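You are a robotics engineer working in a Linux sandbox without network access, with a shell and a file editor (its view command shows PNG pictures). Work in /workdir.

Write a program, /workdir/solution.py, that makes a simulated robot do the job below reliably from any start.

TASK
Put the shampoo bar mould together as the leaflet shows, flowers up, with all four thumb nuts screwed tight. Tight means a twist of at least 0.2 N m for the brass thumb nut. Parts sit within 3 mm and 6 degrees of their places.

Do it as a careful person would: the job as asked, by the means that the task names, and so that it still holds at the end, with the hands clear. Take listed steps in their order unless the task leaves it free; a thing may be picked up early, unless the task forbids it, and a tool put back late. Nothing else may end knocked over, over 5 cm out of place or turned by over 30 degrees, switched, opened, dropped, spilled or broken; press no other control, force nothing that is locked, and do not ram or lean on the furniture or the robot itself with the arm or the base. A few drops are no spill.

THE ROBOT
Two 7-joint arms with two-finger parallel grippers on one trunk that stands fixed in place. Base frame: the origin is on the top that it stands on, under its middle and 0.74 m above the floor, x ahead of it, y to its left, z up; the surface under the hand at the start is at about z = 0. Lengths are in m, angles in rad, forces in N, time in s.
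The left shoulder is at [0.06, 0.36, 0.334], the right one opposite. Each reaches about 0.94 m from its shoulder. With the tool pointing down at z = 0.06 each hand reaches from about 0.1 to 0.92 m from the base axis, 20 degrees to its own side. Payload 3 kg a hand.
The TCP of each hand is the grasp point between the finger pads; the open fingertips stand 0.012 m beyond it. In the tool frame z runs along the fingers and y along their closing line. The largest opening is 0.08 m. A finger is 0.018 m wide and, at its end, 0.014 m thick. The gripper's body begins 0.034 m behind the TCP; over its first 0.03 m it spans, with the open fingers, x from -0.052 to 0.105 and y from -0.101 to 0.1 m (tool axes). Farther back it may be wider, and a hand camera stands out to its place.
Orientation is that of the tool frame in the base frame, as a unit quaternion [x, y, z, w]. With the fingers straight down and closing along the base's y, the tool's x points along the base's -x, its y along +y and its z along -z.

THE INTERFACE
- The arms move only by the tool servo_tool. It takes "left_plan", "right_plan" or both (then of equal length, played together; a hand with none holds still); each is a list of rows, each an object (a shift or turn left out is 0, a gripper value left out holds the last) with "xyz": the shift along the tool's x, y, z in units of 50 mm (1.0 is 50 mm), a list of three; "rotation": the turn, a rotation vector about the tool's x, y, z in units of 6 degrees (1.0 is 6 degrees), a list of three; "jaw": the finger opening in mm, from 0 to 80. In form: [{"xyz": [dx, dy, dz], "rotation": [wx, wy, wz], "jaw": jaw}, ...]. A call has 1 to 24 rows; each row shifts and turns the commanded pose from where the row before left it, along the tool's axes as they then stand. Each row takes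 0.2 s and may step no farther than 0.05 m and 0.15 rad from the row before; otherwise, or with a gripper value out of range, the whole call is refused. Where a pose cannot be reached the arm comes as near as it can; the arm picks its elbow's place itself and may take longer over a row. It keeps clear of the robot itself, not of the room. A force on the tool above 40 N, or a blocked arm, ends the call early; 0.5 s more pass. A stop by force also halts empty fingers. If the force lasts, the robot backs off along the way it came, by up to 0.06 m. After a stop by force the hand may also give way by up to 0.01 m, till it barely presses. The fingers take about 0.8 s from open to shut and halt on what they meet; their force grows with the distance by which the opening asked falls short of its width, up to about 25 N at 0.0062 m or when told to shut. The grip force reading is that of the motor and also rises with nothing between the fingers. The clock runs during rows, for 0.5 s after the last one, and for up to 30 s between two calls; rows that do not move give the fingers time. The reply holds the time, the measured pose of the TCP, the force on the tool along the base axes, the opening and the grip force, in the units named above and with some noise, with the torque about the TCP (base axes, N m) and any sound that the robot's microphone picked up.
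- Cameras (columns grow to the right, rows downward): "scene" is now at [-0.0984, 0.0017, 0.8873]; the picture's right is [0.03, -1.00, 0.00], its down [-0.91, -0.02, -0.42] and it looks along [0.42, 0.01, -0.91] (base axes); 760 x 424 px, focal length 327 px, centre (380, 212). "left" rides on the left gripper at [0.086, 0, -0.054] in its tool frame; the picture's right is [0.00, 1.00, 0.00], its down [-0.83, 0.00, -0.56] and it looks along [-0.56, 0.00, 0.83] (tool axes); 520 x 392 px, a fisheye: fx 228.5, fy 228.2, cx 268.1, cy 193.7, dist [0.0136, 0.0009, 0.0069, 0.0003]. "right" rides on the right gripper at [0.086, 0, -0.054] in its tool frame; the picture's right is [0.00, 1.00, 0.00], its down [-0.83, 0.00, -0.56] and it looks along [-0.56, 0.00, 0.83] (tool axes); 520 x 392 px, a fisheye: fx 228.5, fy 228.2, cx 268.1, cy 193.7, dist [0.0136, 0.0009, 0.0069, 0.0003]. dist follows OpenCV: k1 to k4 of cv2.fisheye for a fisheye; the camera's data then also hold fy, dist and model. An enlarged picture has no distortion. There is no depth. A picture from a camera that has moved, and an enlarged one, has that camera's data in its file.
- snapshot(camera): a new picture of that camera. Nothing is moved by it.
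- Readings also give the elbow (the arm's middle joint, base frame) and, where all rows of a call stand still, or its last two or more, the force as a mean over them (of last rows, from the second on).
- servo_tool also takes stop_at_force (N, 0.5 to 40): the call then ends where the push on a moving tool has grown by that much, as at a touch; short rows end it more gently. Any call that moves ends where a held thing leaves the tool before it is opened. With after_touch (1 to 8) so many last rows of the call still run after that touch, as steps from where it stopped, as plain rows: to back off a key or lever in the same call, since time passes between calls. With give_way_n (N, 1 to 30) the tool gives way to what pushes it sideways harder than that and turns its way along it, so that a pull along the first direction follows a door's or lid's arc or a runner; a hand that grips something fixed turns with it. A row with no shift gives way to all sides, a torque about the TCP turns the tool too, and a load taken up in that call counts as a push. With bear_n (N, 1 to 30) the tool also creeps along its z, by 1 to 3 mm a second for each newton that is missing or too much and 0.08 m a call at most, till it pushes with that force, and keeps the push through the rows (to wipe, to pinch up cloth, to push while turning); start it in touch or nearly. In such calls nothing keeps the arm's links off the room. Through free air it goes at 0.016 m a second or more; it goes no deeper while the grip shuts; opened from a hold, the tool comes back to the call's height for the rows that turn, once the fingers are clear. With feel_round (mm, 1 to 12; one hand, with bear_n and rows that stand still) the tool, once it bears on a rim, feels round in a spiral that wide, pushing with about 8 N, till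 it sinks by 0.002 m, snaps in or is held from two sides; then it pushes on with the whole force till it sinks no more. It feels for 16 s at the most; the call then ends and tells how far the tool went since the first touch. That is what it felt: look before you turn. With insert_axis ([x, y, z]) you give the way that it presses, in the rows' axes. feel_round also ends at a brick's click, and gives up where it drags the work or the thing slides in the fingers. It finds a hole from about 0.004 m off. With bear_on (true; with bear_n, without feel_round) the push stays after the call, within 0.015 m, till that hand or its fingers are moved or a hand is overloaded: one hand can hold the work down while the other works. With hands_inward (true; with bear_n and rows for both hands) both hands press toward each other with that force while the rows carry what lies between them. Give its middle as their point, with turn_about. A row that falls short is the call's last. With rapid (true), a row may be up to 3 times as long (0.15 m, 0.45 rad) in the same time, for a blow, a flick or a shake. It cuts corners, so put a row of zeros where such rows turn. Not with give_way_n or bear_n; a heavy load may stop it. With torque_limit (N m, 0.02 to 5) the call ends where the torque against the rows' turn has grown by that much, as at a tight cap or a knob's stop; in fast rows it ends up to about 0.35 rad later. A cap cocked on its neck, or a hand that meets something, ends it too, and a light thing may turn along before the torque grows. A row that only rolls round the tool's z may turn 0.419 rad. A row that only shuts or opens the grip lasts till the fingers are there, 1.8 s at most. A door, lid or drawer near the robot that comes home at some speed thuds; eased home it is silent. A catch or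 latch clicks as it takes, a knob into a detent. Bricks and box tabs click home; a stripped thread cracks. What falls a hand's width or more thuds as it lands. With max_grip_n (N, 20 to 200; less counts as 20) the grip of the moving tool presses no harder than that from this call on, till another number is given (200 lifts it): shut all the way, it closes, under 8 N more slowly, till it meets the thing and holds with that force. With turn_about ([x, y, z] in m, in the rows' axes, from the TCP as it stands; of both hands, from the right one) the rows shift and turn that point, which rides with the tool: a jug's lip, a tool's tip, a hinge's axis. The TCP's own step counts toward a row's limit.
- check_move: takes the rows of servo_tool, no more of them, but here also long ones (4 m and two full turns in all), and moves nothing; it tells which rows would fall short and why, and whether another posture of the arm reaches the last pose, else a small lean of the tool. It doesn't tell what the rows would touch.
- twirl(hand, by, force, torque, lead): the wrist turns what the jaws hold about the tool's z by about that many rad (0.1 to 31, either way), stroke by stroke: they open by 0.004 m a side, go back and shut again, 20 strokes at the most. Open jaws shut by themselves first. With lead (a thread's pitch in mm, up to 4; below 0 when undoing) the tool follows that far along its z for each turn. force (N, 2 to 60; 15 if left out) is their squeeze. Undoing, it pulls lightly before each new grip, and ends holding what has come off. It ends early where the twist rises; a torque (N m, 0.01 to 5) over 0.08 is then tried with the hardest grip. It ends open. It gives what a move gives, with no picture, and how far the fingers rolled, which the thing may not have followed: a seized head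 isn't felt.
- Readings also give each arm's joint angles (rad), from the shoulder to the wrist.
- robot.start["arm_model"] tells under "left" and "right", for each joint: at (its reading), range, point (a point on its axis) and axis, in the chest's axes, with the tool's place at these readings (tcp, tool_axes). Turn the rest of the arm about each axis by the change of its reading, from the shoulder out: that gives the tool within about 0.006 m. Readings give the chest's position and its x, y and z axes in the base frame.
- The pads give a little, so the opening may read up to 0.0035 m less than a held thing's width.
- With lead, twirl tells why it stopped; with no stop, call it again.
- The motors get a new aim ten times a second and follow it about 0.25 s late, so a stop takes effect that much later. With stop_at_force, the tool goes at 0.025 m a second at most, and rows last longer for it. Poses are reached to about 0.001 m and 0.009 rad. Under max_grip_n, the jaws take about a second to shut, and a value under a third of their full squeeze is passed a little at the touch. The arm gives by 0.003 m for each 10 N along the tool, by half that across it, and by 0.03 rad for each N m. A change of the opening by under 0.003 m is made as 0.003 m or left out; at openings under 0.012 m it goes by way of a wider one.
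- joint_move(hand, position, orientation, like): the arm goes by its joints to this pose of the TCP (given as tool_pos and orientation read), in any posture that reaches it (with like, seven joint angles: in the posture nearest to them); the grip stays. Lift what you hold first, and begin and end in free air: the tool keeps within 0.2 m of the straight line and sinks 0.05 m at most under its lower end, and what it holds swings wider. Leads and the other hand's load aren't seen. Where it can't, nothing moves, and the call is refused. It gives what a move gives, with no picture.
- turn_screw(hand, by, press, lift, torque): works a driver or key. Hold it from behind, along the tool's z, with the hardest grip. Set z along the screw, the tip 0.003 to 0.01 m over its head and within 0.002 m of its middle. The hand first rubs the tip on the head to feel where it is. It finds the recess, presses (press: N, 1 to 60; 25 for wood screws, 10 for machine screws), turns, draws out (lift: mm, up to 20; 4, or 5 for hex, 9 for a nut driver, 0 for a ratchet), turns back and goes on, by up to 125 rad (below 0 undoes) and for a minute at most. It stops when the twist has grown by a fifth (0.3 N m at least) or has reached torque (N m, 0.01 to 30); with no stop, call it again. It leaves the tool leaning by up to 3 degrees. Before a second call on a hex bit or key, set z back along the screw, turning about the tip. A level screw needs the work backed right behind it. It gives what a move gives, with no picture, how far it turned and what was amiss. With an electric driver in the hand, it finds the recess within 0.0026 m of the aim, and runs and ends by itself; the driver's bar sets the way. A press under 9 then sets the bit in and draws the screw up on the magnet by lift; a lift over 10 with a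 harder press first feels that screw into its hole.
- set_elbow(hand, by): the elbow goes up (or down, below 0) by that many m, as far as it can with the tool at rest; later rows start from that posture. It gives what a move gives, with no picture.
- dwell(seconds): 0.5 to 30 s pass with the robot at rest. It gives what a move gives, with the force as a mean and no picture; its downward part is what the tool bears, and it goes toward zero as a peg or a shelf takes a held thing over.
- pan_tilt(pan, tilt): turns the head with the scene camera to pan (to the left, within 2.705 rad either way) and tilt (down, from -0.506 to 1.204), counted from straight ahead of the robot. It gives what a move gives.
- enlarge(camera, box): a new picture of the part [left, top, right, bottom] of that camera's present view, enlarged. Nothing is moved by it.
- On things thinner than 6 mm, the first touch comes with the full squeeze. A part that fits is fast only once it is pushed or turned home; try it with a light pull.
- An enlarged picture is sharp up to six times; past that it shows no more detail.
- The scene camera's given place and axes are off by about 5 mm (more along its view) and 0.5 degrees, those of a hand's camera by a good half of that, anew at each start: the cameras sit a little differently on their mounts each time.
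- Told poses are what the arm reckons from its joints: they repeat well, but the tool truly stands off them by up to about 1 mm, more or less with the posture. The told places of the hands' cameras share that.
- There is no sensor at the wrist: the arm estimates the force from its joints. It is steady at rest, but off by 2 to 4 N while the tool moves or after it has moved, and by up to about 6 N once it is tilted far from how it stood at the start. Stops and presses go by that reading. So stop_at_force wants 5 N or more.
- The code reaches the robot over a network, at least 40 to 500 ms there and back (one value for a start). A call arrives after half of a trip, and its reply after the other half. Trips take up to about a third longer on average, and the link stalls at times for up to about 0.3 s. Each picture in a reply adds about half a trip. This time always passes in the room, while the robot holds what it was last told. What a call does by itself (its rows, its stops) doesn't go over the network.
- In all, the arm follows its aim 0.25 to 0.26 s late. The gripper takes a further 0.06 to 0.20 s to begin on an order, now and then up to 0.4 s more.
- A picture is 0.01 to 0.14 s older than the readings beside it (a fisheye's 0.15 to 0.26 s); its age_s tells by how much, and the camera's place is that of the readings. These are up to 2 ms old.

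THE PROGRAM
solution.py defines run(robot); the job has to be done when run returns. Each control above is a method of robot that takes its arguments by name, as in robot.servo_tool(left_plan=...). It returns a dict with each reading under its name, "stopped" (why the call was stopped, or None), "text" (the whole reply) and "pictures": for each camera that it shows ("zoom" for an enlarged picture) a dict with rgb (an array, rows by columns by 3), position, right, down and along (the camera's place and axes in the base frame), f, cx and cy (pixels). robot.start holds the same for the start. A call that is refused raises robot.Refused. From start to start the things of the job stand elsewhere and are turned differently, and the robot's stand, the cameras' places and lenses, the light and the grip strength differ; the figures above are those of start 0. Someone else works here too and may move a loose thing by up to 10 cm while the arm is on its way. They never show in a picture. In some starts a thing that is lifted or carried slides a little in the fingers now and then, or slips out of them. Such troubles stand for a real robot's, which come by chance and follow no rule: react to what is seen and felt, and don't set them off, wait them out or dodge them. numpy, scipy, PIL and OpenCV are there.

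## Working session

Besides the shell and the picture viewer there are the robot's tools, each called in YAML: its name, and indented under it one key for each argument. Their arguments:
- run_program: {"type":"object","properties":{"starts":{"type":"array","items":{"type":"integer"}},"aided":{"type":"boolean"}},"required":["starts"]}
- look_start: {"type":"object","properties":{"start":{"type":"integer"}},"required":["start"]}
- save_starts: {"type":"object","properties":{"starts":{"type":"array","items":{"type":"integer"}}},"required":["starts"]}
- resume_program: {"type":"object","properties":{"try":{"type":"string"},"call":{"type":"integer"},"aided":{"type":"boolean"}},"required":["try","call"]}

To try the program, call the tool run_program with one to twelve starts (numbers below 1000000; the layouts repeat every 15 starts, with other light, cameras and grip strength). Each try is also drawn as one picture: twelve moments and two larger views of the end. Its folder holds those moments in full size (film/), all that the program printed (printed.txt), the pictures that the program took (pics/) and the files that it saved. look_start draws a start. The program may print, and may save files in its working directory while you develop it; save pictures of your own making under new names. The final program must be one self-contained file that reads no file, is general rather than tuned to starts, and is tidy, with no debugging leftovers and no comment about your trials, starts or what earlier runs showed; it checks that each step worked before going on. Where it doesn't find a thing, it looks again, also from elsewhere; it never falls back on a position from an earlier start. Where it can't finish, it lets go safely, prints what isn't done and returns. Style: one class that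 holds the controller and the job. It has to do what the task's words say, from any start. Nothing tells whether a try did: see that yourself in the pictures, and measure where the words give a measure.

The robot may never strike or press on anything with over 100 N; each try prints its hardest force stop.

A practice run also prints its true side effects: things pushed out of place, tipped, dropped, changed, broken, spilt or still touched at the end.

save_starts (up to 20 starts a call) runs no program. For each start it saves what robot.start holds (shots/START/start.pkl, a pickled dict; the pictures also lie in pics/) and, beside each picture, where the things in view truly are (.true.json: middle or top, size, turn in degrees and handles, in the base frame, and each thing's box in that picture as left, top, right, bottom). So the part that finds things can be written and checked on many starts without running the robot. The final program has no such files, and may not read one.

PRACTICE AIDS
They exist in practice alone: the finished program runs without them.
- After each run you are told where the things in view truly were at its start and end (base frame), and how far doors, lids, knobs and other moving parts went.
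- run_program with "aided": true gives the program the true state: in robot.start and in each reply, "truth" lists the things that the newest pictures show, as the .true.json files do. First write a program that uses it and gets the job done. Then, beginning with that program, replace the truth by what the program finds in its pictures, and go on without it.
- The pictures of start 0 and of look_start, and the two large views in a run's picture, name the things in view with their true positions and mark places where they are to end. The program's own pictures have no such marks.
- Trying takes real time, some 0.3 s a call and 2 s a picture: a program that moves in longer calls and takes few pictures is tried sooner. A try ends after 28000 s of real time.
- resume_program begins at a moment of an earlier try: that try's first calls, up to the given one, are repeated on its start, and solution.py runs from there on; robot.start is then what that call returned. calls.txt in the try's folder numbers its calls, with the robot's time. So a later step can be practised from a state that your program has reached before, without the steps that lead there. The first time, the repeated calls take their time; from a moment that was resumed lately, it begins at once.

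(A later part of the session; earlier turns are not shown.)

```bash
cd /workdir; cat src/m_job.py
```

```text
# ---------------------------------------------------------------- the controller and the job

TRAVEL_HEIGHT = 0.21
MIDDLE = np.array([0.33, 0, 0.3])
LOOKOUTS = [
    Record(at=(0.27, 0, 0.25), yaw=-180, xs=[(20, 400)], ys=[(-300, 30), (-30, 300)]),
    Record(at=(0.42, 0.37, 0.365), yaw=-100, xs=[(0, 330), (290, 600)], ys=[(-100, 280), (240, 560)]),
]
MEETING = (0.42, 0, 0.32)
BACKED_OFF = frame([0, 0, -0.12])
PLAY = 7 * MM
HOVER = 0.06
NEAR = 0.025
TIPPED = 8 * DEG
DITHERS = [np.array([0.8 * along * MM, 0.5 * across * MM, 0, 1.5 * across * DEG, 0, 0])
           for along, across in ((0, 0), (0.6, 0.5), (-0.6, -0.5), (-1, 1), (1, -1), (0, 0.25), (0, -0.25),
                                 (-0.6, 0.75), (0.6, -0.75))]
THREAD_PITCH = 1 * MM
ROLL_STEP = 0.415
NUT_OPENING = 34 * MM
SLACK = 0.8 * MM
TIGHT = 0.24
ATTEMPTS = 8
SURE, LIKELY, FAINT = 0.72, 0.58, 0.35


def in_hand(kind, hand, grip, lay):
    """A part in the fingers, with its pose in the tool frame and the pose that it lay in before."""
    return Record(kind=kind, hand=hand, pose=inverse(grip), gripped=inverse(grip), lay=lay, troubles=0)


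class MouldAssembler:
    """Moves the arms, keeps track of the parts and does the leaflet's steps in their order.

    A step that goes wrong raises RuntimeError; the hand then withdraws, the bench is surveyed
    anew and the step is planned again from what is seen.
    """

    def __init__(self, robot):
        self.robot, self.reading = robot, robot.start
        self.arms = {hand: make_arm(robot.start, hand) for hand in HANDS}
        self.body = {other(hand): joined([HEAD_POST, keep_out(arm), parked_boxes(arm, 0.022)])
                     for hand, arm in self.arms.items()}
        self.head_error = np.eye(4)
        self.working = None
        self.held = None
        self.room = None
        self.base = None
        self.holders = joined([])
        self.loose = []
        self.fitted = 0
        self.refused = []
        self.mistaken = []
        self.stalls = self.twisted = 0

    # ------------------------------------------------------------ moving

    def call(self, control, **arguments):
        try:
            reply = getattr(self.robot, control)(**arguments)
        except self.robot.Refused as refusal:
            self.reading = self.robot.dwell(seconds=0.5)
            for hand in HANDS:
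                self.arms[hand].aim = self.tool(hand)
            raise RuntimeError(f"{control} was refused: {refusal}") from refusal
        if "left_tool_pos" in reply:
            self.reading = reply
        return reply

    def tool(self, hand):
        turn = Rotation.from_quat(self.reading[hand + "_orientation"]).as_matrix()
        return pose_of(turn.T, self.reading[hand + "_tool_pos"])

    def opening(self, hand):
        return self.reading[hand + "_grip_width"]

    def angles(self, hand):
        return np.array(self.reading[hand + "_joint angles"])

    def servo(self, hand, rows, **options):
        """Play some rows. Tells whether nothing stopped them and none fell short."""
        reply = self.call("servo_tool", **{hand + "_plan": rows}, **options)
        return not reply["stopped"] and "out of reach" not in reply["text"]

    def slide(self, hand, target, step=0.04, rest=0, jaw=None, **options):
        """Move in a straight line, then stand for some rows. Tells whether the hand got there.

        The rows count from the pose last commanded, so that the servo's errors don't add up.
        """
        arm = self.arms[hand]
        start, move = arm.aim, inverse(arm.aim) @ target
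        shift, turn = move[:3, 3], Rotation.from_matrix(move[:3, :3]).as_rotvec()
        count = min(int(max(np.linalg.norm(shift) / step, np.linalg.norm(turn) / 0.12)) + 1, 24 - rest)
        rows = [{"xyz": (Rotation.from_rotvec(-turn * index / count).apply(shift)
                         / count / 0.05).tolist(), "rotation": (turn / count / (6 * DEG)).tolist()}
                for index in range(count)] + still_rows(rest)
        if jaw is not None:
            rows[0].update(jaw_row(jaw))
        free = self.servo(hand, rows, **options)
        if not free:
            done = (inverse(start) @ self.tool(hand))[:3, 3] @ shift / (shift @ shift + 1e-6)
            target = nudged(start, done * np.r_[shift, turn], start[:3, :3], start[:3, 3])
        arrived = apart(self.tool(hand), target, 0.08) < 6 * MM
        arm.aim = target if arrived else self.tool(hand)
        return arrived and free

    def reach(self, hand, target, **options):
        """Slide to a pose that has to be reached."""
        if not self.slide(hand, target, **options):
            self.refused.append((hand, target))
            raise RuntimeError("the hand was held up on its way")

    def overhead(self, hand, tool):
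        """A pose at travelling height over this one, moved clear of the robot if need be, or None."""
        arm, fixtures = self.arms[hand], self.room.fixtures if self.room else joined([])
        rise = max(TRAVEL_HEIGHT - tool[2, 3], 0) * UP
        ways = unit(np.array([tool[:3, 3] - arm.points[1], MIDDLE - tool[:3, 3], -tool[:3, 2]]) * [1, 1, 0])
        for aside in [0 * UP] + [length * way for length in (0.03, 0.06, 0.1, 0.14) for way in ways]:
            pose = shifted(tool, rise + aside)
            angles = posture(arm, pose)
            if angles is not None and min(
                    gap(joined([placed(PALM, pose), limbs(arm, angles)]), self.body[hand]),
                    gap(placed(PALM, pose), arm.pedestal), gap(upper_bend(arm, angles), fixtures)) > 5 * MM:
                return pose
        return None

    def set_joints(self, hand, angles):
        arm = self.arms[hand]
        pose = forward(arm, angles)[0]
        reply = self.call("joint_move", hand=hand, position=pose[:3, 3].tolist(),
                          orientation=Rotation.from_matrix(pose[:3, :3]).as_quat().tolist(),
                          like=angles.tolist())
        arm.aim = self.tool(hand) if reply["stopped"] else pose
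        if reply["stopped"]:
            raise RuntimeError("the arm was held up on its way")

    def swing(self, hand, end):
        """Go by the joints through free air, by way of the bench's middle where that is clearer."""
        arm, obstacles = self.arms[hand], self.obstacles(hand)
        load = joined([PALM, fingers(self.opening(hand)), self.held_boxes(hand, np.eye(4))])
        start, middle = self.angles(hand), posture(arm, frame(MIDDLE, -arm.side * 50 * DEG) @ DOWNWARD)
        middle[6] = (start[6] + end[6]) / 2

        def room(route):
            return min(gap(placed(load, forward(arm, angles)[0]), obstacles)
                       for first, last in zip([start] + route, route)
                       for angles in np.linspace(first, last, 10)[1:-1])

        for angles in max([[end], [middle, end]], key=room):
            self.set_joints(hand, angles)

    def rise(self, hand):
        aim = self.arms[hand].aim
        if aim[2, 3] < TRAVEL_HEIGHT - 0.02:
            above = self.overhead(hand, aim)
            self.reach(hand, shifted(aim, HOVER * UP) if above is None else above, step=0.045)

    def park(self, hand):
        arm = self.arms[hand]
        rest = forward(arm, REST)[0]
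        if apart(self.tool(hand), rest, 0.05) > 0.02:
            self.rise(hand)
            try:
                self.swing(hand, REST)
            except RuntimeError:
                self.slide(hand, shifted(arm.aim, 0.1 * unit((rest - arm.aim)[:3, 3])))
                self.swing(hand, REST)

    def travel(self, hand, target):
        """Bring the hand over the target at travelling height, with the other arm out of the way."""
        above = self.overhead(hand, target)
        if above is None:
            raise RuntimeError("a pose is out of reach")
        self.park(other(hand))
        self.working = hand
        self.rise(hand)
        try:
            self.swing(hand, posture(self.arms[hand], above))
        except RuntimeError:
            self.refused.append((hand, target))
            raise

    # ------------------------------------------------------------ what is where

    def mould(self):
        """The base and what is fitted to it, as (shape, pose on the base)."""
        return [(SHAPES["base"], np.eye(4))] + [(SHAPES[seat.kind], seat.pose)
                                                for seat in SEATS[:self.fitted]]

    def mould_boxes(self):
        if self.base is None:
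            return joined([])
        return joined(placed(form.boxes, self.base @ at) for form, at in self.mould())

    def loose_boxes(self, without=None):
        return joined(boxes_of(part) for part in self.loose if part is not without)

    def things(self, without=None):
        return joined([self.mould_boxes(), self.loose_boxes(without)])

    def supports(self, kind, without=None):
        """What a part may lie on. The holders count once the dividers have left them."""
        vacant = fallen(kind) or not any("divider" in seat.kind for seat in SEATS[self.fitted:])
        return joined([self.room.bench, self.things(without)] + ([self.holders] if vacant else []))

    def carries(self, hand):
        return self.held is not None and self.held.hand == hand

    def held_boxes(self, hand, tool):
        return placed(boxes_of(self.held), tool) if self.carries(hand) else joined([])

    def obstacles(self, hand, without=None):
        """What stands in this hand's way once the other arm is parked; the bench is left out."""
        return joined([self.body[hand], self.holders, self.things(without)]
                      + ([self.room.fixtures] if self.room else []))

    def missing(self, kind):
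        """How many parts of a kind are still needed and not known of."""
        known = self.loose + ([self.held] if self.held else [])
        return (sum(seat.kind == proper(kind) for seat in SEATS[self.fitted:])
                - sum(proper(part.kind) == proper(kind) for part in known))

    def proud(self, seat, pose):
        """How high a part at this pose stands over its seat, at its higher end."""
        ends = np.outer([-0.5, 0.5], SHAPES[seat.kind].size * [1, 0, 0])
        return apply(inverse(self.base @ seat.pose) @ pose, ends)[:, 2].max()

    # ------------------------------------------------------------ looking

    def enlarge(self, camera, lens, boxes):
        pixels = project(lens, corners(boxes).reshape(-1, 3))
        low = np.clip(pixels.min(0), 0, lens.size - 40)
        high = np.clip(pixels.max(0), low + 40, lens.size)
        box = [int(value) for value in (*low, *high)]
        return make_view(self.call("enlarge", camera=camera, box=box)["pictures"]["zoom"])

    def look(self, hand, at=None):
        """A view from a hand's camera, enlarged round some boxes if they are given."""
        arm = self.arms[hand]
        if at is None:
            view = make_view(self.call("snapshot", camera=hand)["pictures"][hand])
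        else:
            view = self.enlarge(hand, changed(arm.lens, pose=self.tool(hand) @ arm.camera), at)
        view.tool = self.tool(hand)
        view.tool[:3, :3] = view.pose[:3, :3] @ arm.camera[:3, :3].T
        view.pose = view.tool @ arm.camera @ arm.mount
        view.screens = placed(joined([fingers(self.opening(hand)), PALM[:2]]), view.tool, MM)
        return view

    def head_sight(self):
        """The whole bench as the head sees it, with the arms out of the way."""
        for hand in sorted(HANDS, key=lambda hand: hand != self.working):
            self.park(hand)
        lens = make_lens(self.call("snapshot", camera="scene")["pictures"]["scene"])
        views = [self.enlarge("scene", lens, blocks([(*x, *y, 0, 0)]))
                 for x in ((-20, 330), (290, 640)) for y in ((-560, 70), (30, 660))]
        return make_sight([changed(view, pose=inverse(self.head_error) @ view.pose) for view in views])

    def hand_sight(self, hand, lookout):
        """A stretch of the bench as a hand sees it. Lookouts are mirrored for the right hand."""
        side = self.arms[hand].side
        self.travel(hand, frame(lookout.at * np.array([1, side, 1]), side * lookout.yaw * DEG) @ DOWNWARD)
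        self.servo(hand, [jaw_row(WIDE_OPEN)])
        return make_sight([self.look(hand, blocks([(*x, *side * np.array(y), 0, 0)]))
                           for x in lookout.xs for y in lookout.ys])

    def find_base(self, sight):
        """Look for the base where it was last seen, then anywhere, turned as little as may be."""
        def near(pose):
            return fit(sight.views, self.mould(), on_mat(pose), spread(5, 0.4, 0.2, 2))

        known = self.base is not None
        found = known and near(self.base)
        if not found or sureness(found) < 0.6:
            before = heading(self.base) if known else 0
            fits = [near(frame(pose[:3, 3], before + wrap(heading(pose) - before, np.pi)))
                    for pose in likely_places(sight, "base", FLOORS[0], 4, joined([]))]
            found = max(fits, key=sureness, default=None)
        if not found or sureness(found) < 0.5:
            raise RuntimeError("the base isn't seen")
        self.base = found.pose

    def admit(self, part):
        """Count a part among the loose ones if one is missing and nothing else is in its place."""
        overlap = min(SHAPES[part.kind].size[1] / 2 - 4 * MM, 5 * MM)
        wanted = (self.missing(part.kind) > 0 and gap(boxes_of(part), self.things()) > -overlap
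                  and not any(ghost.kind == part.kind and apart(ghost.pose, part.pose, 0.02) < 6 * MM
                              for ghost in self.mistaken))
        if wanted:
            self.loose.append(part)
        return wanted

    def look_alikes(self, kind, floor):
        """The known things that a search for a kind of part at this height could take for one."""
        alike = [boxes_of(part) for part in self.loose if PAINT[part.kind] == PAINT[kind]]
        alike += [placed(SHAPES[seat.kind].boxes, self.base @ seat.pose) for seat in SEATS[:self.fitted]
                  if PAINT[seat.kind] == PAINT[kind]]
        if floor == FLOORS[0] and PAINT[kind] != "brass":
            alike.append(self.mould_boxes())
        if PAINT[kind] == "pale":
            alike += [self.room.leaflet] + [placed(parked_boxes(arm, 0), np.eye(4), 0.015)
                                            for arm in self.arms.values()]
        return joined(alike)

    def sightings(self, sight, kind, floor):
        """The parts of a kind that may lie at about this height, each with how sure that is."""
        form, supports, eye = SHAPES[kind], self.supports(kind), sight.views[0].pose[:3, 3]
        for place in likely_places(sight, kind, floor, 12, self.look_alikes(kind, floor)):
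            slant = (eye - place[:3, 3]) * [1, 1, 0] / (eye[2] - floor - form.size[2])
            starts = [shifted(pose, slant * (pose[2, 3] - floor)) for start in turned(kind, place)
                      for pose in resting_poses(form, start, supports) if floor == FLOORS[0] or raised(pose)]
< truncated lines 312-669 >
....check_grip()
        return True

    def release(self, hand, opening):
        self.servo(hand, [jaw_row(opening)])
        self.held = None
        self.reach(hand, shifted(self.arms[hand].aim, HOVER * UP), step=0.025, rest=1)

    def stage(self, plan):
        """Set the held part down on the free spot that the plan names."""
        hand, kind = plan.hand, self.held.kind
        self.travel(hand, plan.put.hover)
        self.reach(hand, shifted(plan.put.tool, 0.04 * UP), rest=1)
        self.check_grip()
        self.measure_held(self.look(hand))
        tool = plan.goal @ inverse(self.held.pose)
        self.reach(hand, shifted(tool, 0.012 * UP), step=0.02)
        self.slide(hand, shifted(tool, -0.5 * MM * UP), step=0.004, stop_at_force=6)
        self.loose.append(at_rest(kind, plan.goal))
        self.release(hand, plan.put.opening)

    def back_away(self, hand, opening):
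        """Open the fingers, draw them straight back from the other hand and park the arm."""
        self.servo(hand, [jaw_row(opening)])
        self.slide(hand, self.arms[hand].aim @ BACKED_OFF, step=0.025)
        self.set_joints(hand, REST)

    def hand_over(self, plan):
        """Set a fallen part upright by passing it to the other hand."""
        giver, taker, kind = plan.hand, other(plan.hand), self.held.kind
        meeting = self.plan_meeting(giver, kind, plan.grip.pose)
        taken = in_hand(proper(kind), taker, meeting.grip, np.eye(4))
        self.rise(giver)
        self.swing(giver, meeting.offered)
        self.check_grip()
        if not self.measure_held(self.look(giver)):
            raise RuntimeError(f"the {kind} isn't seen in the hand")
        take = self.tool(giver) @ self.held.pose @ SHAPES[kind].upright @ meeting.grip
        try:
            self.set_joints(taker, meeting.waiting)
            self.reach(taker, take @ frame([0, 0, -0.045]), jaw=SHAPES[taken.kind].size[1] + 2 * PLAY, rest=2)
            self.reach(taker, take, step=0.004, stop_at_force=8)
            self.servo(taker, [jaw_row(0)])
            if not self.holding(taken):
                raise RuntimeError(f"the other hand doesn't get hold of the {kind}")
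            self.held, self.working = taken, taker
        finally:
            empty = other(self.held.hand)
            self.back_away(empty, self.opening(empty) + 2 * PLAY)
        self.check_grip()

    def measure_fitting(self, hand, doubt):
        self.check_grip()
        view = self.look(hand)
        self.measure_base(hand, view, doubt)
        if not self.measure_held(view):
            raise RuntimeError(f"the {self.held.kind} isn't seen in the hand")

    def line_up(self, hand, seat, goal):
        """Hold the part just over its guides, looking again until it needs no correction."""
        for look in range(4):
            put = self.set_down(hand, seat.kind, self.base @ goal, inverse(self.held.pose),
                                self.obstacles(hand), seat.drop)
            if not put:
                raise RuntimeError(f"the {seat.kind} can't be fitted as it is held")
            put.ready = shifted(put.tool, (seat.entry - put.height + 7 * MM) * UP)
            if look == 3 or look and apart(put.ready, self.arms[hand].aim, 0.1) < 2.5 * MM:
                return put
            self.reach(hand, put.ready, rest=1)
            if apart(self.tool(hand), put.ready, 0) > 1.8 * MM:
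                self.arms[hand].aim = self.tool(hand)
            self.measure_fitting(hand, 1)

    def left_to_go(self, hand, seat):
        """How much deeper the held part has to go before it may be let go."""
        self.measure_fitting(hand, 1)
        return self.proud(seat, self.tool(hand) @ self.held.pose) - seat.drop - 1.5 * MM

    def push_in(self, hand, seat, tool):
        """Lower the hand to a pose, once more and harder if the part stops just short of it."""
        for force in (8, 13):
            self.slide(hand, tool, step=0.002, stop_at_force=force)
            left = self.left_to_go(hand, seat)
            if not 0 < left < 2 * MM:
                break
        return left <= 0

    def steer_in(self, hand, seat):
        """Slide a nut from its rod's tip toward the middle under a light push, until it sinks."""
        for _ in range(3):
            miss = (self.base @ seat.pose - self.tool(hand) @ self.held.pose)[:3, 3] * [1, 1, 0]
            shift = (miss + 0.7 * MM * unit(miss)) @ self.tool(hand)[:3, :3]
            self.servo(hand, still_rows(2) + [{"xyz": (shift / 4 / 0.05).tolist()}] * 4 + still_rows(2),
                       bear_n=8)
            self.arms[hand].aim = self.tool(hand)
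            if self.left_to_go(hand, seat) <= 0:
                return True
        return False

    def lower(self, plan, seat):
        """Lower the held part until its guides have it, a hair aside each time that it is blocked."""
        hand, goal = plan.hand, inverse(self.base) @ plan.goal
        self.travel(hand, shifted(plan.put.tool, seat.entry * UP))
        self.measure_fitting(hand, 4)
        for dither in DITHERS:
            put = self.line_up(hand, seat, goal)
            start, end = (nudged(shifted(pose, -depth * UP), dither, plan.goal[:3, :3], pose[:3, 3])
                          for pose, depth in ((put.ready, 3 * MM), (put.tool, (put.height == 0) * MM)))
            self.reach(hand, start)
            if self.push_in(hand, seat, end) or seat.kind == "thumb nut" and self.steer_in(hand, seat):
                return put
            self.slide(hand, shifted(self.arms[hand].aim, (put.ready - self.tool(hand))[2, 3] * UP),
                       step=0.01)
        self.refused.append((hand, put.tool))
        self.held.troubles += 1
        raise RuntimeError(f"the {seat.kind} doesn't go in")

    def press_home(self, hand, seat, put, force):
        """Press on a part with the shut fingers. Gives how high over its seat they felt it."""
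        clear = self.arms[hand].aim
        self.servo(hand, [jaw_row(0)])
        self.slide(hand, shifted(put.tool, -put.height * UP), step=0.005, stop_at_force=force)
        tips = corners(placed(fingers(0), inverse(self.base @ seat.pose) @ self.tool(hand)))
        self.reach(hand, clear, jaw=put.opening, rest=2)
        return tips[..., 2].min() - SHAPES[seat.kind].size[2]

    def insert(self, plan, seat):
        """Fit the held part and let go; if it sticks on its way down, press it home."""
        hand, put = plan.hand, self.lower(plan, seat)
        self.release(hand, put.opening)
        pose = self.measure_seated(hand, seat, 1)
        height = self.proud(seat, pose)
        for force in (10, 20):
            if height > seat.proud:
                felt = self.press_home(hand, seat, put, force)
                pose = self.measure_seated(hand, seat, 1)
                height = np.clip(felt, self.proud(seat, pose) - 4 * MM, self.proud(seat, pose))
        if height > seat.proud + MM:
            self.loose.append(Record(kind=seat.kind, pose=pose))
            raise RuntimeError(f"the {seat.kind} doesn't sit in its place")
        self.fitted += 1

    # ------------------------------------------------------------ turning the nuts

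    def nut_centre(self, seat):
        """Where the hand holds a nut on its rod: with the fingertips just clear of the bar."""
        return apply(self.base @ seat.pose, (FINGERTIP + 3 * MM) * UP)

    def straddle(self, seat):
        """Bring the open fingers round a nut on its rod. Gives the sweep that they can make."""
        sweep = self.plan_turning(seat)
        hover = frame(self.nut_centre(seat) + 0.035 * UP, sweep.yaw) @ DOWNWARD
        self.travel(sweep.hand, hover)
        self.reach(sweep.hand, hover, jaw=NUT_OPENING, rest=1)
        self.centre_on(sweep, seat, 3)
        return sweep

    def centre_on(self, sweep, seat, doubt):
        """Look at a nut on its rod and centre the hand on it. Gives its height over its seat."""
        height = self.proud(seat, self.measure_seated(sweep.hand, seat, doubt))
        self.reach(sweep.hand, frame(self.nut_centre(seat), sweep.yaw) @ DOWNWARD, step=0.005,
                   stop_at_force=10)
        return height

    def stroke(self, hand, turning, returning):
        """Play the rows that turn a nut, open the fingers and play the rows that lead back."""
        if not self.servo(hand, turning + [jaw_row(NUT_OPENING)] + returning):
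            self.servo(hand, [jaw_row(NUT_OPENING)])
            self.arms[hand].aim = self.tool(hand)
            raise RuntimeError("the hand was held up at a thumb nut")

    def run_down(self, sweep, seat):
        """Spin a nut down its rod to just over the bar, pressing a little to make the thread bite."""
        for _ in range(80 // sweep.steps):
            steps = int((self.centre_on(sweep, seat, 1) - SLACK) / THREAD_PITCH * 2 * np.pi / ROLL_STEP)
            if steps < 6:
                return
            for done in range(0, min(steps, 4 * sweep.steps), sweep.steps):
                count = min(sweep.steps, steps - done)
                self.stroke(sweep.hand, [jaw_row(0), {"xyz": [0, 0, 0.025]}] + roll_rows(count, ROLL_STEP),
                            [{"xyz": [0, 0, -0.025]}] + roll_rows(count, -ROLL_STEP))
        raise RuntimeError("a thumb nut doesn't run down its rod")

    def twist(self, sweep):
        """Give a nut one slow stroke, and count it if the nut stalls at once with the twist asked for.

        The twist is felt only roughly, so the stroke then goes on, till the fingers slip on the nut.
        """
        hand, start, step = sweep.hand, self.arms[sweep.hand].aim, ROLL_STEP / 2
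        self.servo(hand, [jaw_row(0)])
        if not self.holding(Record(kind="thumb nut", hand=hand)):
            self.servo(hand, [jaw_row(NUT_OPENING)])
            raise RuntimeError("the fingers don't get hold of a thumb nut")
        met = not self.servo(hand, roll_rows(2 * sweep.steps - 2, step), torque_limit=TIGHT)
        freely = wrap(heading(start) - heading(self.tool(hand)) - 2) + 2
        more = int(np.clip(round(2 * sweep.steps - freely / step), 1, 8))
        rolled = freely + more * step
        self.stalls = self.stalls + min(sweep.steps, 4) / 4 * (freely < 60 * DEG) if met else 0
        self.twisted += rolled
        count = int(rolled / ROLL_STEP) + 1
        self.stroke(hand, roll_rows(more, step), roll_rows(count, -rolled / count))
        self.arms[hand].aim = self.tool(hand)

    def tighten(self, sweep, seat):
        """Turn a nut on by two turns at least, until it lies on the bar and has stalled several times."""
        for _ in range(120 // sweep.steps + 2):
            self.twist(sweep)
            if self.centre_on(sweep, seat, 1) < 2 * SLACK and self.stalls >= 3 and self.twisted > 4 * np.pi:
                self.stalls = self.twisted = 0
                return
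        raise RuntimeError("a thumb nut doesn't get tight")

    def screw(self, seat, tight):
        sweep = self.straddle(seat)
        self.run_down(sweep, seat)
        if tight:
            self.tighten(sweep, seat)
        self.reach(sweep.hand, shifted(self.arms[sweep.hand].aim, HOVER * UP), step=0.025)

    # ------------------------------------------------------------ the job

    def set_up(self):
        """Find the room and the base, bring the three cameras to agree and find the parts."""
        self.call("pan_tilt", pan=0.0, tilt=1.15)
        self.head_error, self.base, self.loose = np.eye(4), None, []
        sight = self.head_sight()
        self.room = find_room(sight)
        self.find_base(sight)
        seen = fit(sight.views, self.mould(), self.base, spread(3, 6, 0.5, 0.5)).pose
        for hand in HANDS:
            self.calibrate(hand)
        self.head_error = seen @ inverse(self.base)
        sight = self.head_sight()
        self.room = find_room(sight)
        self.survey(sight)
        self.holders = joined(holder_boxes(part) for part in self.loose if "divider" in part.kind)

    def fill(self, seat):
        """Fit a part to the seat, moving it first if it can't be fitted from where or how it lies."""
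        for _ in range(9):
            plan, fits = self.choose(seat)
            if not self.held and not self.take(plan):
                continue
            if not fits:
                self.stage(plan)
            elif fallen(self.held.kind):
                self.hand_over(plan)
            else:
                self.insert(plan, seat)
                return
        raise RuntimeError(f"there is no room to grip the {seat.kind}")

    def recover(self):
        """Withdraw the hand and find out how things stand."""
        if self.held and self.holding(self.held):
            self.held.troubles += 1
        elif self.held or self.working and self.reading[self.working + "_grip_force"] > 5:
            self.held = None
            self.servo(self.working, [jaw_row(self.opening(self.working) + 6 * MM)])
        if self.room and self.holders.size:
            self.survey(self.head_sight(), ON_THEIR_SIDES | ON_EDGE)

    def persist(self, step):
        """Try a step until it works. Gives what went wrong last if it never does."""
        trouble = None
        for _ in range(ATTEMPTS):
            try:
                if trouble:
                    self.recover()
                step()
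                return None
            except RuntimeError as error:
                trouble = error
        return trouble

    def clear_away(self):
        """Set down what is still held and take both hands away."""
        if self.held:
            around = {hand: self.obstacles(hand) for hand in HANDS}
            plan = self.plan_staging(self.held, None, around)
            if plan:
                self.stage(plan)
        for hand in sorted(HANDS, key=lambda hand: hand != self.working):
            self.park(hand)

    def steps(self):
        """The leaflet's steps. A bar would tip if one nut pressed it before the other is down."""
        def fitting(seat):
            return f"fit a {seat.kind}", functools.partial(self.fill, seat)

        def screwing(seat, tight):
            return f"{'tighten' if tight else 'run down'} a thumb nut", functools.partial(self.screw, seat, tight)

        steps = [("find the parts", self.set_up)] + [fitting(seat) for seat in SEATS[:-4]]
        for first, second in (SEATS[-4:-2], SEATS[-2:]):
            steps += [fitting(first), screwing(first, False), fitting(second), screwing(second, True),
                      screwing(first, True)]
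        return steps

    def work(self):
        steps = self.steps()
        for index, (_, step) in enumerate(steps):
            trouble = self.persist(step)
            if trouble:
                print(f"Stopped, as {trouble}. Not done:", "; ".join(name for name, _ in steps[index:]))
                break
        trouble = self.persist(self.clear_away)
        if trouble:
            print(f"The hands aren't clear, as {trouble}.")


def run(robot):
    MouldAssembler(robot).work()
```

```bash
cd /workdir; sed -n 305,675p src/m_job.py
```

```text
    def sightings(self, sight, kind, floor):
        """The parts of a kind that may lie at about this height, each with how sure that is."""
        form, supports, eye = SHAPES[kind], self.supports(kind), sight.views[0].pose[:3, 3]
        for place in likely_places(sight, kind, floor, 12, self.look_alikes(kind, floor)):
            slant = (eye - place[:3, 3]) * [1, 1, 0] / (eye[2] - floor - form.size[2])
            starts = [shifted(pose, slant * (pose[2, 3] - floor)) for start in turned(kind, place)
                      for pose in resting_poses(form, start, supports) if floor == FLOORS[0] or raised(pose)]
            found = starts and fit_resting(sight.views, form, starts, 5, [self.things()])
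            if found and paint_share(sight, kind, found.pose) > 0.5:
                yield Record(kind=kind, pose=found.pose, sure=sureness(found))

    def find_parts(self, sight, kinds):
        """Search the bench for the missing parts, then the tops of things. Gives the unsure sightings."""
        unsure = []
        for floor, kind in itertools.product(FLOORS, kinds):
            for _ in range(self.missing(kind)):
                for part in self.sightings(sight, kind, floor):
                    if part.sure > (SURE if fallen(kind) or raised(part.pose) else LIKELY) and self.admit(part):
                        break
                    unsure.append(part)
                else:
                    break
        return unsure

    def survey(self, sight, tipped_kinds=()):
        """Find the base and the loose parts anew; the hands look for what the head doesn't see.

        Unsure sightings count last. As only the nuts are of brass, a faint one of these will do.
        """
        self.find_base(sight)
        remembered = [part for part in self.loose if not raised(part.pose)]
        self.loose = [part for part in self.loose if raised(part.pose)]
        unsure = self.find_parts(sight, KINDS)
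        for part in remembered:
            self.admit(part)
        unsure += self.find_parts(sight, tipped_kinds)
        for lookout, hand in itertools.product(LOOKOUTS, HANDS[::-1]):
            if any(self.missing(kind) for kind in KINDS) and not self.carries(hand):
                unsure += self.find_parts(self.hand_sight(hand, lookout), [*KINDS, *tipped_kinds])
        for part in sorted(unsure, key=lambda part: 0.1 * fallen(part.kind) - part.sure):
            if part.sure > (FAINT if "nut" in part.kind else LIKELY):
                self.admit(part)

    def calibrate(self, hand):
        """Learn how the hand's camera sits on its mount from views of the base at several turns."""
        arm, views = self.arms[hand], []
        arm.mount = np.eye(4)
        offset = (self.base[:3, 3] - arm.points[1]) * [1, 1, 0]
        place = arm.points[1] * [1, 1, 0] + unit(offset) * max(np.linalg.norm(offset), 0.34)
        for turn in (-130, -40, 50):
            yaw = np.arctan2(offset[1], offset[0]) + arm.side * turn * DEG
            self.travel(hand, frame(place + TRAVEL_HEIGHT * UP, yaw) @ DOWNWARD)
            views.append(self.look(hand, placed(SHAPES["base"].boxes, self.base, 0.025)))
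        rough = fit(views, self.mould(), self.base, spread(10, 0.5, 0.2, 2))
        found = fit_mount(views, self.mould(), on_mat(rough.pose))
        if found.agreement < 0.7 or found.support < 0.5:
            raise RuntimeError("the base isn't seen as it should be")
        arm.mount, self.base = found.mount, found.pose

    def measure_base(self, hand, view, doubt):
        """Correct the base's pose. It may have been turned, and may tip over the mat's edge."""
        def near(start, *doubts):
            return fit([view], self.mould(), start, spread(*doubts),
                       [self.loose_boxes(), self.held_boxes(hand, view.tool)], rough=doubts[0] > 1)

        found = near(on_mat(self.base), doubt, 0.5, 0.1, doubt / 4)
        if found.support < 0.65:
            found = first_good([found, near(self.base, 2, 0.5, 0.5, 1), near(self.base, 8, 0.5, 0.5, 6)], 0.04)
        if found.support < 0.5:
            raise RuntimeError("the base isn't where it was")
        self.base = found.pose

    def measure_loose(self, view, part, across, steady=False):
        """Correct the pose of a part that lies about. Tells whether it was seen there."""
        form, screens = SHAPES[part.kind], [self.things(part), self.holders]
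        starts = [part.pose] + resting_poses(form, part.pose, self.supports(part.kind, part))
        found = fit_resting([view], form, distinct(form, starts), across, screens, steady)
        seen = sureness(found) > (0.3 if "nut" in part.kind else 0.45)
        if seen:
            part.pose = found.pose
        return seen

    def lies_otherwise(self, view, part):
        """Tells whether a close view shows that a part lies another way up, and if so notes that."""
        def rated(kind, starts):
            found = fit_resting([view], SHAPES[kind], starts, 4, [self.things(part), self.holders])
            return changed(found, kind=kind, likeness=likeness(view, kind, found))

        if not doubles(part.kind) or tilt_of(part.pose) > TIPPED:
            return False
        rival = max((rated(kind, turned(kind, part.pose)) for kind in doubles(part.kind)),
                    key=lambda found: found.likeness)
        if sureness(rival) < 0.45 or rival.likeness < rated(part.kind, [part.pose]).likeness + 0.03:
            return False
        part.kind, part.pose = rival.kind, rival.pose
        return True

    def measure_held(self, view):
        """Find how the part sits in the fingers: as gripped, unless it slid. Tells if it was seen."""
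        held, width = self.held, SHAPES[self.held.kind].size[1]
        form = changed(SHAPES[held.kind], middle=apply(inverse(held.gripped), FINGERTIP / 2 * UP))
        along = 1 * MM if width < 6 * MM else 2.5 * MM
        fits = [fit([view], [(form, np.eye(4))], view.tool @ held.gripped,
                    np.array([along, 0.4 * MM, give * MM, 0.4 * DEG, give * DEG, 0.4 * DEG]),
                    [self.mould_boxes()], view.tool[:3, :3])
                for give in (0.5 if width < 15 * MM else 1.5, 4, 8)]
        found = first_good(fits, 0.08)
        if found.support < 0.4:
            return False
        held.pose = inverse(view.tool) @ found.pose
        if found is not fits[0]:
            held.gripped = held.pose
        return True

    def measure_seated(self, hand, seat, doubt):
        """The pose of the part in a seat, which its guides hold in place but for its height."""
        view = self.look(hand)
        self.measure_base(hand, view, doubt)
        others = joined(placed(form.boxes, self.base @ at) for form, at in self.mould()
                        if at is not seat.pose)
        start = self.base @ shifted(seat.pose, seat.proud / 2.5 * UP)
        found = fit([view], [(SHAPES[seat.kind], np.eye(4))], start, spread(0.4, 3, 1, 0.3), [others])
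        if found.support < 0.4:
            raise RuntimeError(f"the {seat.kind} isn't seen in its place")
        return found.pose

    # ------------------------------------------------------------ planning

    def hand_room(self, tool, opening, obstacles):
        """The least distance between the hand and the obstacles; below 0 if it meets the bench."""
        boxes = joined([placed(fingers(opening), tool), placed(PALM, tool, 1.5 * MM)])
        return gap(boxes, obstacles, 0.008) if gap(boxes, self.room.bench, 0.002) > 0.5 * MM else -1.0

    def was_refused(self, hand, tool):
        return any(hand == tried and np.abs(tool - pose)[:3, :3].max() < 0.15
                   and np.abs(tool - pose)[:2, 3].max() < 0.012 + 0.06 * np.abs(tool[:2, 2]).max()
                   for tried, pose in self.refused)

    def approach(self, hand, tool, way, kind, obstacles):
        """How the hand can come to a pose and leave it along a way, and at what cost, or None."""
        arm, width = self.arms[hand], SHAPES[kind].size[1]
        openings = [max(width + 2 * play * MM, 12 * MM) for play in (2.5, 4.5, 7)]
        near = joined([obstacles, arm.pedestal])
        if self.hand_room(tool, openings[0], near) < 0.7 * MM:
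            return None
        hover = shifted(tool, HOVER * way)
        postures = [posture(arm, tool)]
        above = None if postures[0] is None else self.overhead(hand, hover)
        if above is None:
            return None
        postures += [posture(arm, hover), posture(arm, above)]
        if postures[1] is None:
            return None
        room, opening = max((min(self.hand_room(tool, opening, near), (opening - width) / 2), opening)
                            for opening in openings)
        elbow_room = min(gap(joined([limbs(arm, angles), placed(PALM[-2:], pose)]), obstacles, 0.04)
                         for angles, pose in zip(postures, (tool, hover, above)))
        if min(elbow_room, self.hand_room(shifted(tool, 0.02 * way), opening, near),
               self.hand_room(hover, opening + 8 * MM, near),
               self.hand_room(above, opening, near)) < 0.7 * MM:
            return None
        _, _, swivel, bend, twist, _, _ = postures[0]
        strain = abs(swivel) + abs(twist) + 2 * max(bend - 2.85, 1.1 - bend, 0)
        return Record(tool=tool, way=way, opening=opening, hover=hover,
                      cost=0.6 * (7 - room / MM) + 0.12 * (40 - elbow_room / MM) + strain)

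    def pick_up(self, hand, part, grip, obstacles):
        pinch = apply(part.pose, grip.pose[:3, 3])
        gripping = part.pose @ grip.pose
        tool = nudged(gripping, np.r_[0, 0, 0, grip.roll, 0, 0], gripping[:3, :3], pinch)
        return self.approach(hand, tool, UP if raised(part.pose) else -tool[:3, 2], part.kind, obstacles)

    def set_down(self, hand, kind, goal, hold, obstacles, drop=0.0):
        """The approach that brings a part to the goal, given the tool's pose in the part."""
        around = joined([obstacles, self.room.bench])
        for height in np.arange(0, drop + 0.1 * MM, 0.5 * MM):
            tool = shifted(goal @ hold, height * UP)
            if gap(placed(fingers(SHAPES[kind].size[1] + 5 * MM), tool), around, 2 * MM) > MM:
                found = self.approach(hand, tool, UP, kind, obstacles)
                return found and changed(found, height=height, cost=found.cost + height / MM / 3)
        return None

    def picks(self, part, ways, obstacles):
        """The hands and grips that can take the part, the plainest grip first."""
        if part is self.held:
            yield Record(hand=part.hand, part=part, grip=Record(pose=inverse(part.pose), cost=0), cost=0)
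            return
        for grip, hand in itertools.product(ways, HANDS):
            pick = self.pick_up(hand, part, grip, obstacles[hand])
            if pick and not self.was_refused(hand, pick.tool):
                yield Record(hand=hand, part=part, grip=grip, pick=pick,
                             cost=grip.cost + pick.cost + 1.5 * (hand != self.working))

    def plan(self, picks, goals, obstacles, drop=0.0):
        """The best of the picks for taking their part to one of the goal poses, or None."""
        best = None
        for start in picks:
            if best and start.grip.cost >= min(best.cost, best.grip.cost + 4):
                break
            for goal in goals:
                put = (not best or start.cost < best.cost) and self.set_down(
                    start.hand, start.part.kind, goal, start.grip.pose, obstacles[start.hand], drop)
                if (put and not self.was_refused(start.hand, put.tool)
                        and (not best or start.cost + put.cost < best.cost)):
                    best = changed(start, put=put, goal=goal, cost=start.cost + put.cost)
        return best

    def plan_meeting(self, giver, kind, hold):
        """How the other hand can take a fallen part by its top from the hand that holds it, or None."""
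        arm, upright, meetings = self.arms[giver], SHAPES[kind].upright, []
        own, far = (hand_boxes(SHAPES[name].size[1]) for name in (kind, proper(kind)))
        ways = [grip for grip in grips(proper(kind))
                if abs(grip.offset) < abs(hold[0, 3]) + 5 * MM and grip.plain
                and gap(placed(own, hold), placed(far, upright @ grip.pose), 4 * MM) > 2.5 * MM]
        for turn in (0, 45, -45, 90, -90) if ways else ():
            give = frame(MEETING, roll=-arm.side * tilt_of(upright) / 2) @ frame(yaw=turn * DEG) @ DOWNWARD
            part, offered = give @ inverse(hold) @ upright, posture(arm, give, True)
            for grip in ways if offered is not None and arm.side * part[1, 2] < -0.65 else ():
                waiting, taking = (posture(self.arms[other(giver)], part @ grip.pose @ back, True)
                                   for back in (BACKED_OFF, np.eye(4)))
                if waiting is not None and taking is not None:
                    meetings.append(Record(offered=offered, waiting=waiting, grip=grip.pose,
                                           cost=grip.cost + abs(offered[6]) + abs(waiting[6])))
        return min(meetings, key=lambda meeting: meeting.cost, default=None)

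    def plan_fitting(self, part, seat, obstacles):
        """A move straight to the seat, or for a fallen part to the other hand.

        There is none for a part that is tipped or on edge, or that is better gripped anew.
        """
        if part.kind in ON_EDGE or part is self.held and part.troubles > 1:
            return None
        if part is not self.held and tilt_of(part.pose) > TIPPED:
            return None
        nut = seat.kind == "thumb nut"
        goals = [self.base @ seat.pose @ frame(yaw=turn * DEG)
                 for turn in range(0, 360, 90 if nut else 180)]
        ways = [grip for grip in grips(part.kind)
                if abs(grip.offset) < 45 * MM and (grip.plain or not (nut or fallen(part.kind)))]
        if fallen(part.kind):
            picks = sorted(self.picks(part, ways, obstacles), key=lambda pick: pick.cost)
            return next((changed(pick, cost=np.inf) for pick in picks
                         if self.plan_meeting(pick.hand, part.kind, pick.grip.pose)), None)
        return self.plan(self.picks(part, ways, obstacles), goals, obstacles, seat.drop)

    def free_spots(self, kind, obstacles):
        """Poses on the mat where a part has room, the roomiest first."""
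        mat, form = self.room.mat, SHAPES[kind]
        spots = []
        for x, y, turn in itertools.product(np.arange(-0.13, 0.14, 0.04), np.arange(-0.36, 0.37, 0.04),
                                            (0,) if "nut" in kind else (0, 45, 90, 135)):
            pose = frame([x, y, MAT * MM], turn * DEG)
            if np.all(np.abs(corners(placed(form.boxes, pose))[..., :2]) < mat.half - 5 * MM):
                room = gap(placed(form.boxes, mat.pose @ pose), obstacles, 0.06)
                if room > 0.02:
                    spots.append((0.05 * abs(y) - room, mat.pose @ pose))
        return [pose for _, pose in sorted(spots, key=lambda spot: spot[0])]

    def plan_staging(self, part, seat, obstacles):
        """A move that sets the part down on a free spot, from where it can be fitted."""
        picks = sorted(itertools.islice(self.picks(part, grips(part.kind), obstacles), 48),
                       key=lambda pick: pick.cost)
        picks = picks[:8] + picks[8::4]
        lying, drop = (part.lay, 8 * MM) if part is self.held else (part.pose, 0)
        ways = [frame(yaw=turn * DEG) @ stand for stand in stands(part.kind, lying)
                for turn in range(0, 360, 45 if "nut" in part.kind else 180)]
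        for spot in self.free_spots(at_rest(part.kind, lying).kind, obstacles["left"])[:40] if picks else ():
            plan = self.plan(picks, [spot @ way for way in ways], obstacles, drop)
            if plan and (seat is None or self.plan_fitting(at_rest(part.kind, plan.goal), seat, obstacles)):
                return plan
        return None

    def choose(self, seat):
        """The next move toward filling a seat, and whether it ends in that seat.

        Parts that lie on the mould or on other parts go first, from the top.
        """
        parts = sorted((part for part in self.loose if proper(part.kind) == seat.kind),
                       key=lambda part: -part.pose[2, 3])
        groups = [[part] for part in parts if raised(part.pose)] + [[part for part in parts if not raised(part.pose)]]
        for group in [[self.held]] if self.held else groups:
            scenes = [(part, {hand: self.obstacles(hand, part) for hand in HANDS}) for part in group]
            plans = list(filter(None, (self.plan_fitting(part, seat, around) for part, around in scenes)))
            if plans:
                return min(plans, key=lambda plan: plan.cost), True
            for part, around in scenes:
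                plan = self.plan_staging(part, seat, around)
                if plan:
                    return plan, False
        self.refused, self.mistaken = [], []
        raise RuntimeError(f"no {seat.kind} is found that can be taken")

    def plan_turning(self, seat):
        """The hand that can sweep farthest round a nut, its first pose and how many steps it has."""
        centre, sweeps = self.nut_centre(seat), []
        for hand, arm in self.arms.items():
            obstacles, offset = self.obstacles(hand), centre - arm.points[1]
            middle = np.arctan2(offset[1], offset[0]) + arm.side * (arm.low[6] + arm.high[6]) / 2
            yaws = middle - ROLL_STEP * np.arange(-5, 6)
            ways = [None if self.was_refused(hand, tool) else self.approach(hand, tool, UP, seat.kind, obstacles)
                    for tool in (frame(centre, yaw) @ DOWNWARD for yaw in yaws)]
            for _, run in itertools.groupby(zip(yaws, ways), key=lambda pair: pair[1] is None):
                run = [(yaw, way.cost) for yaw, way in run if way]
                if len(run) > 2:
                    cost = max(cost for _, cost in run) - 3 * len(run) + 1.5 * (hand != self.working)
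                    sweeps.append(Record(hand=hand, yaw=run[0][0], steps=len(run) - 1, cost=cost))
        if not sweeps:
            self.refused = []
            raise RuntimeError("no hand has room to turn a thumb nut")
        return min(sweeps, key=lambda sweep: sweep.cost)

    # ------------------------------------------------------------ handling

    def holding(self, part):
        width = SHAPES[part.kind].size[1]
        return max(width - 4.5 * MM, 0.5 * MM) < self.opening(part.hand) < width + 2 * MM

    def check_grip(self):
        if not self.holding(self.held):
            raise RuntimeError(f"the {self.held.kind} isn't in the fingers")

    def check_there(self, part, there):
        """Strike out a loose part that isn't at its place, and see that it isn't found there again."""
        if not there:
            self.loose = [lying for lying in self.loose if lying is not part]
            self.mistaken.append(part)
            raise RuntimeError(f"the {part.kind} isn't where it was")

    def close_in(self, plan):
        """Bring the open fingers near the part, looking until it stays where it is seen."""
        hand, part, pick = plan.hand, plan.part, plan.pick
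        self.travel(hand, pick.hover)
        self.reach(hand, pick.hover, jaw=pick.opening + 8 * MM, rest=1)
        for look in range(4):
            view = self.look(hand)
            seen = self.measure_loose(view, part, 2 if look else 5, steady=look > 0)
            if self.lies_otherwise(view, part):
                return None
            self.check_there(part, seen)
            for lying in () if look else self.loose:
                if lying is not part and gap(boxes_of(lying), boxes_of(part), 0.05) < 0.05:
                    self.measure_loose(view, lying, 3)
            pick = self.pick_up(hand, part, plan.grip, self.obstacles(hand, part))
            if not pick:
                return None
            near = shifted(pick.tool, NEAR * pick.way)
            if apart(near, self.arms[hand].aim, 0.05) < 2 * MM:
                return pick
            self.reach(hand, near, step=0.015, jaw=pick.opening, rest=1)
        raise RuntimeError(f"the {part.kind} doesn't stay in its place")

    def take(self, plan):
        """Grip the part and lift it. Tells whether the plan still held at a close look."""
        hand, part, pick = plan.hand, plan.part, self.close_in(plan)
        if not pick:
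            return False
        self.reach(hand, pick.tool, step=0.005, stop_at_force=8)
        self.servo(hand, [jaw_row(0)])
        self.check_there(part, self.opening(hand) > 0.5 * MM)
        self.loose = [lying for lying in self.loose if lying is not part]
        self.held = in_hand(part.kind, hand, plan.grip.pose, part.pose)
        self.check_grip()
        self.reach(hand, shifted(pick.tool, 0.015 * pick.way), step=0.005, stop_at_force=15)
        self.reach(hand, pick.hover)
        self.check_grip()
        return True

    def release(self, hand, opening):
        self.servo(hand, [jaw_row(opening)])
        self.held = None
        self.reach(hand, shifted(self.arms[hand].aim, HOVER * UP), step=0.025, rest=1)
```

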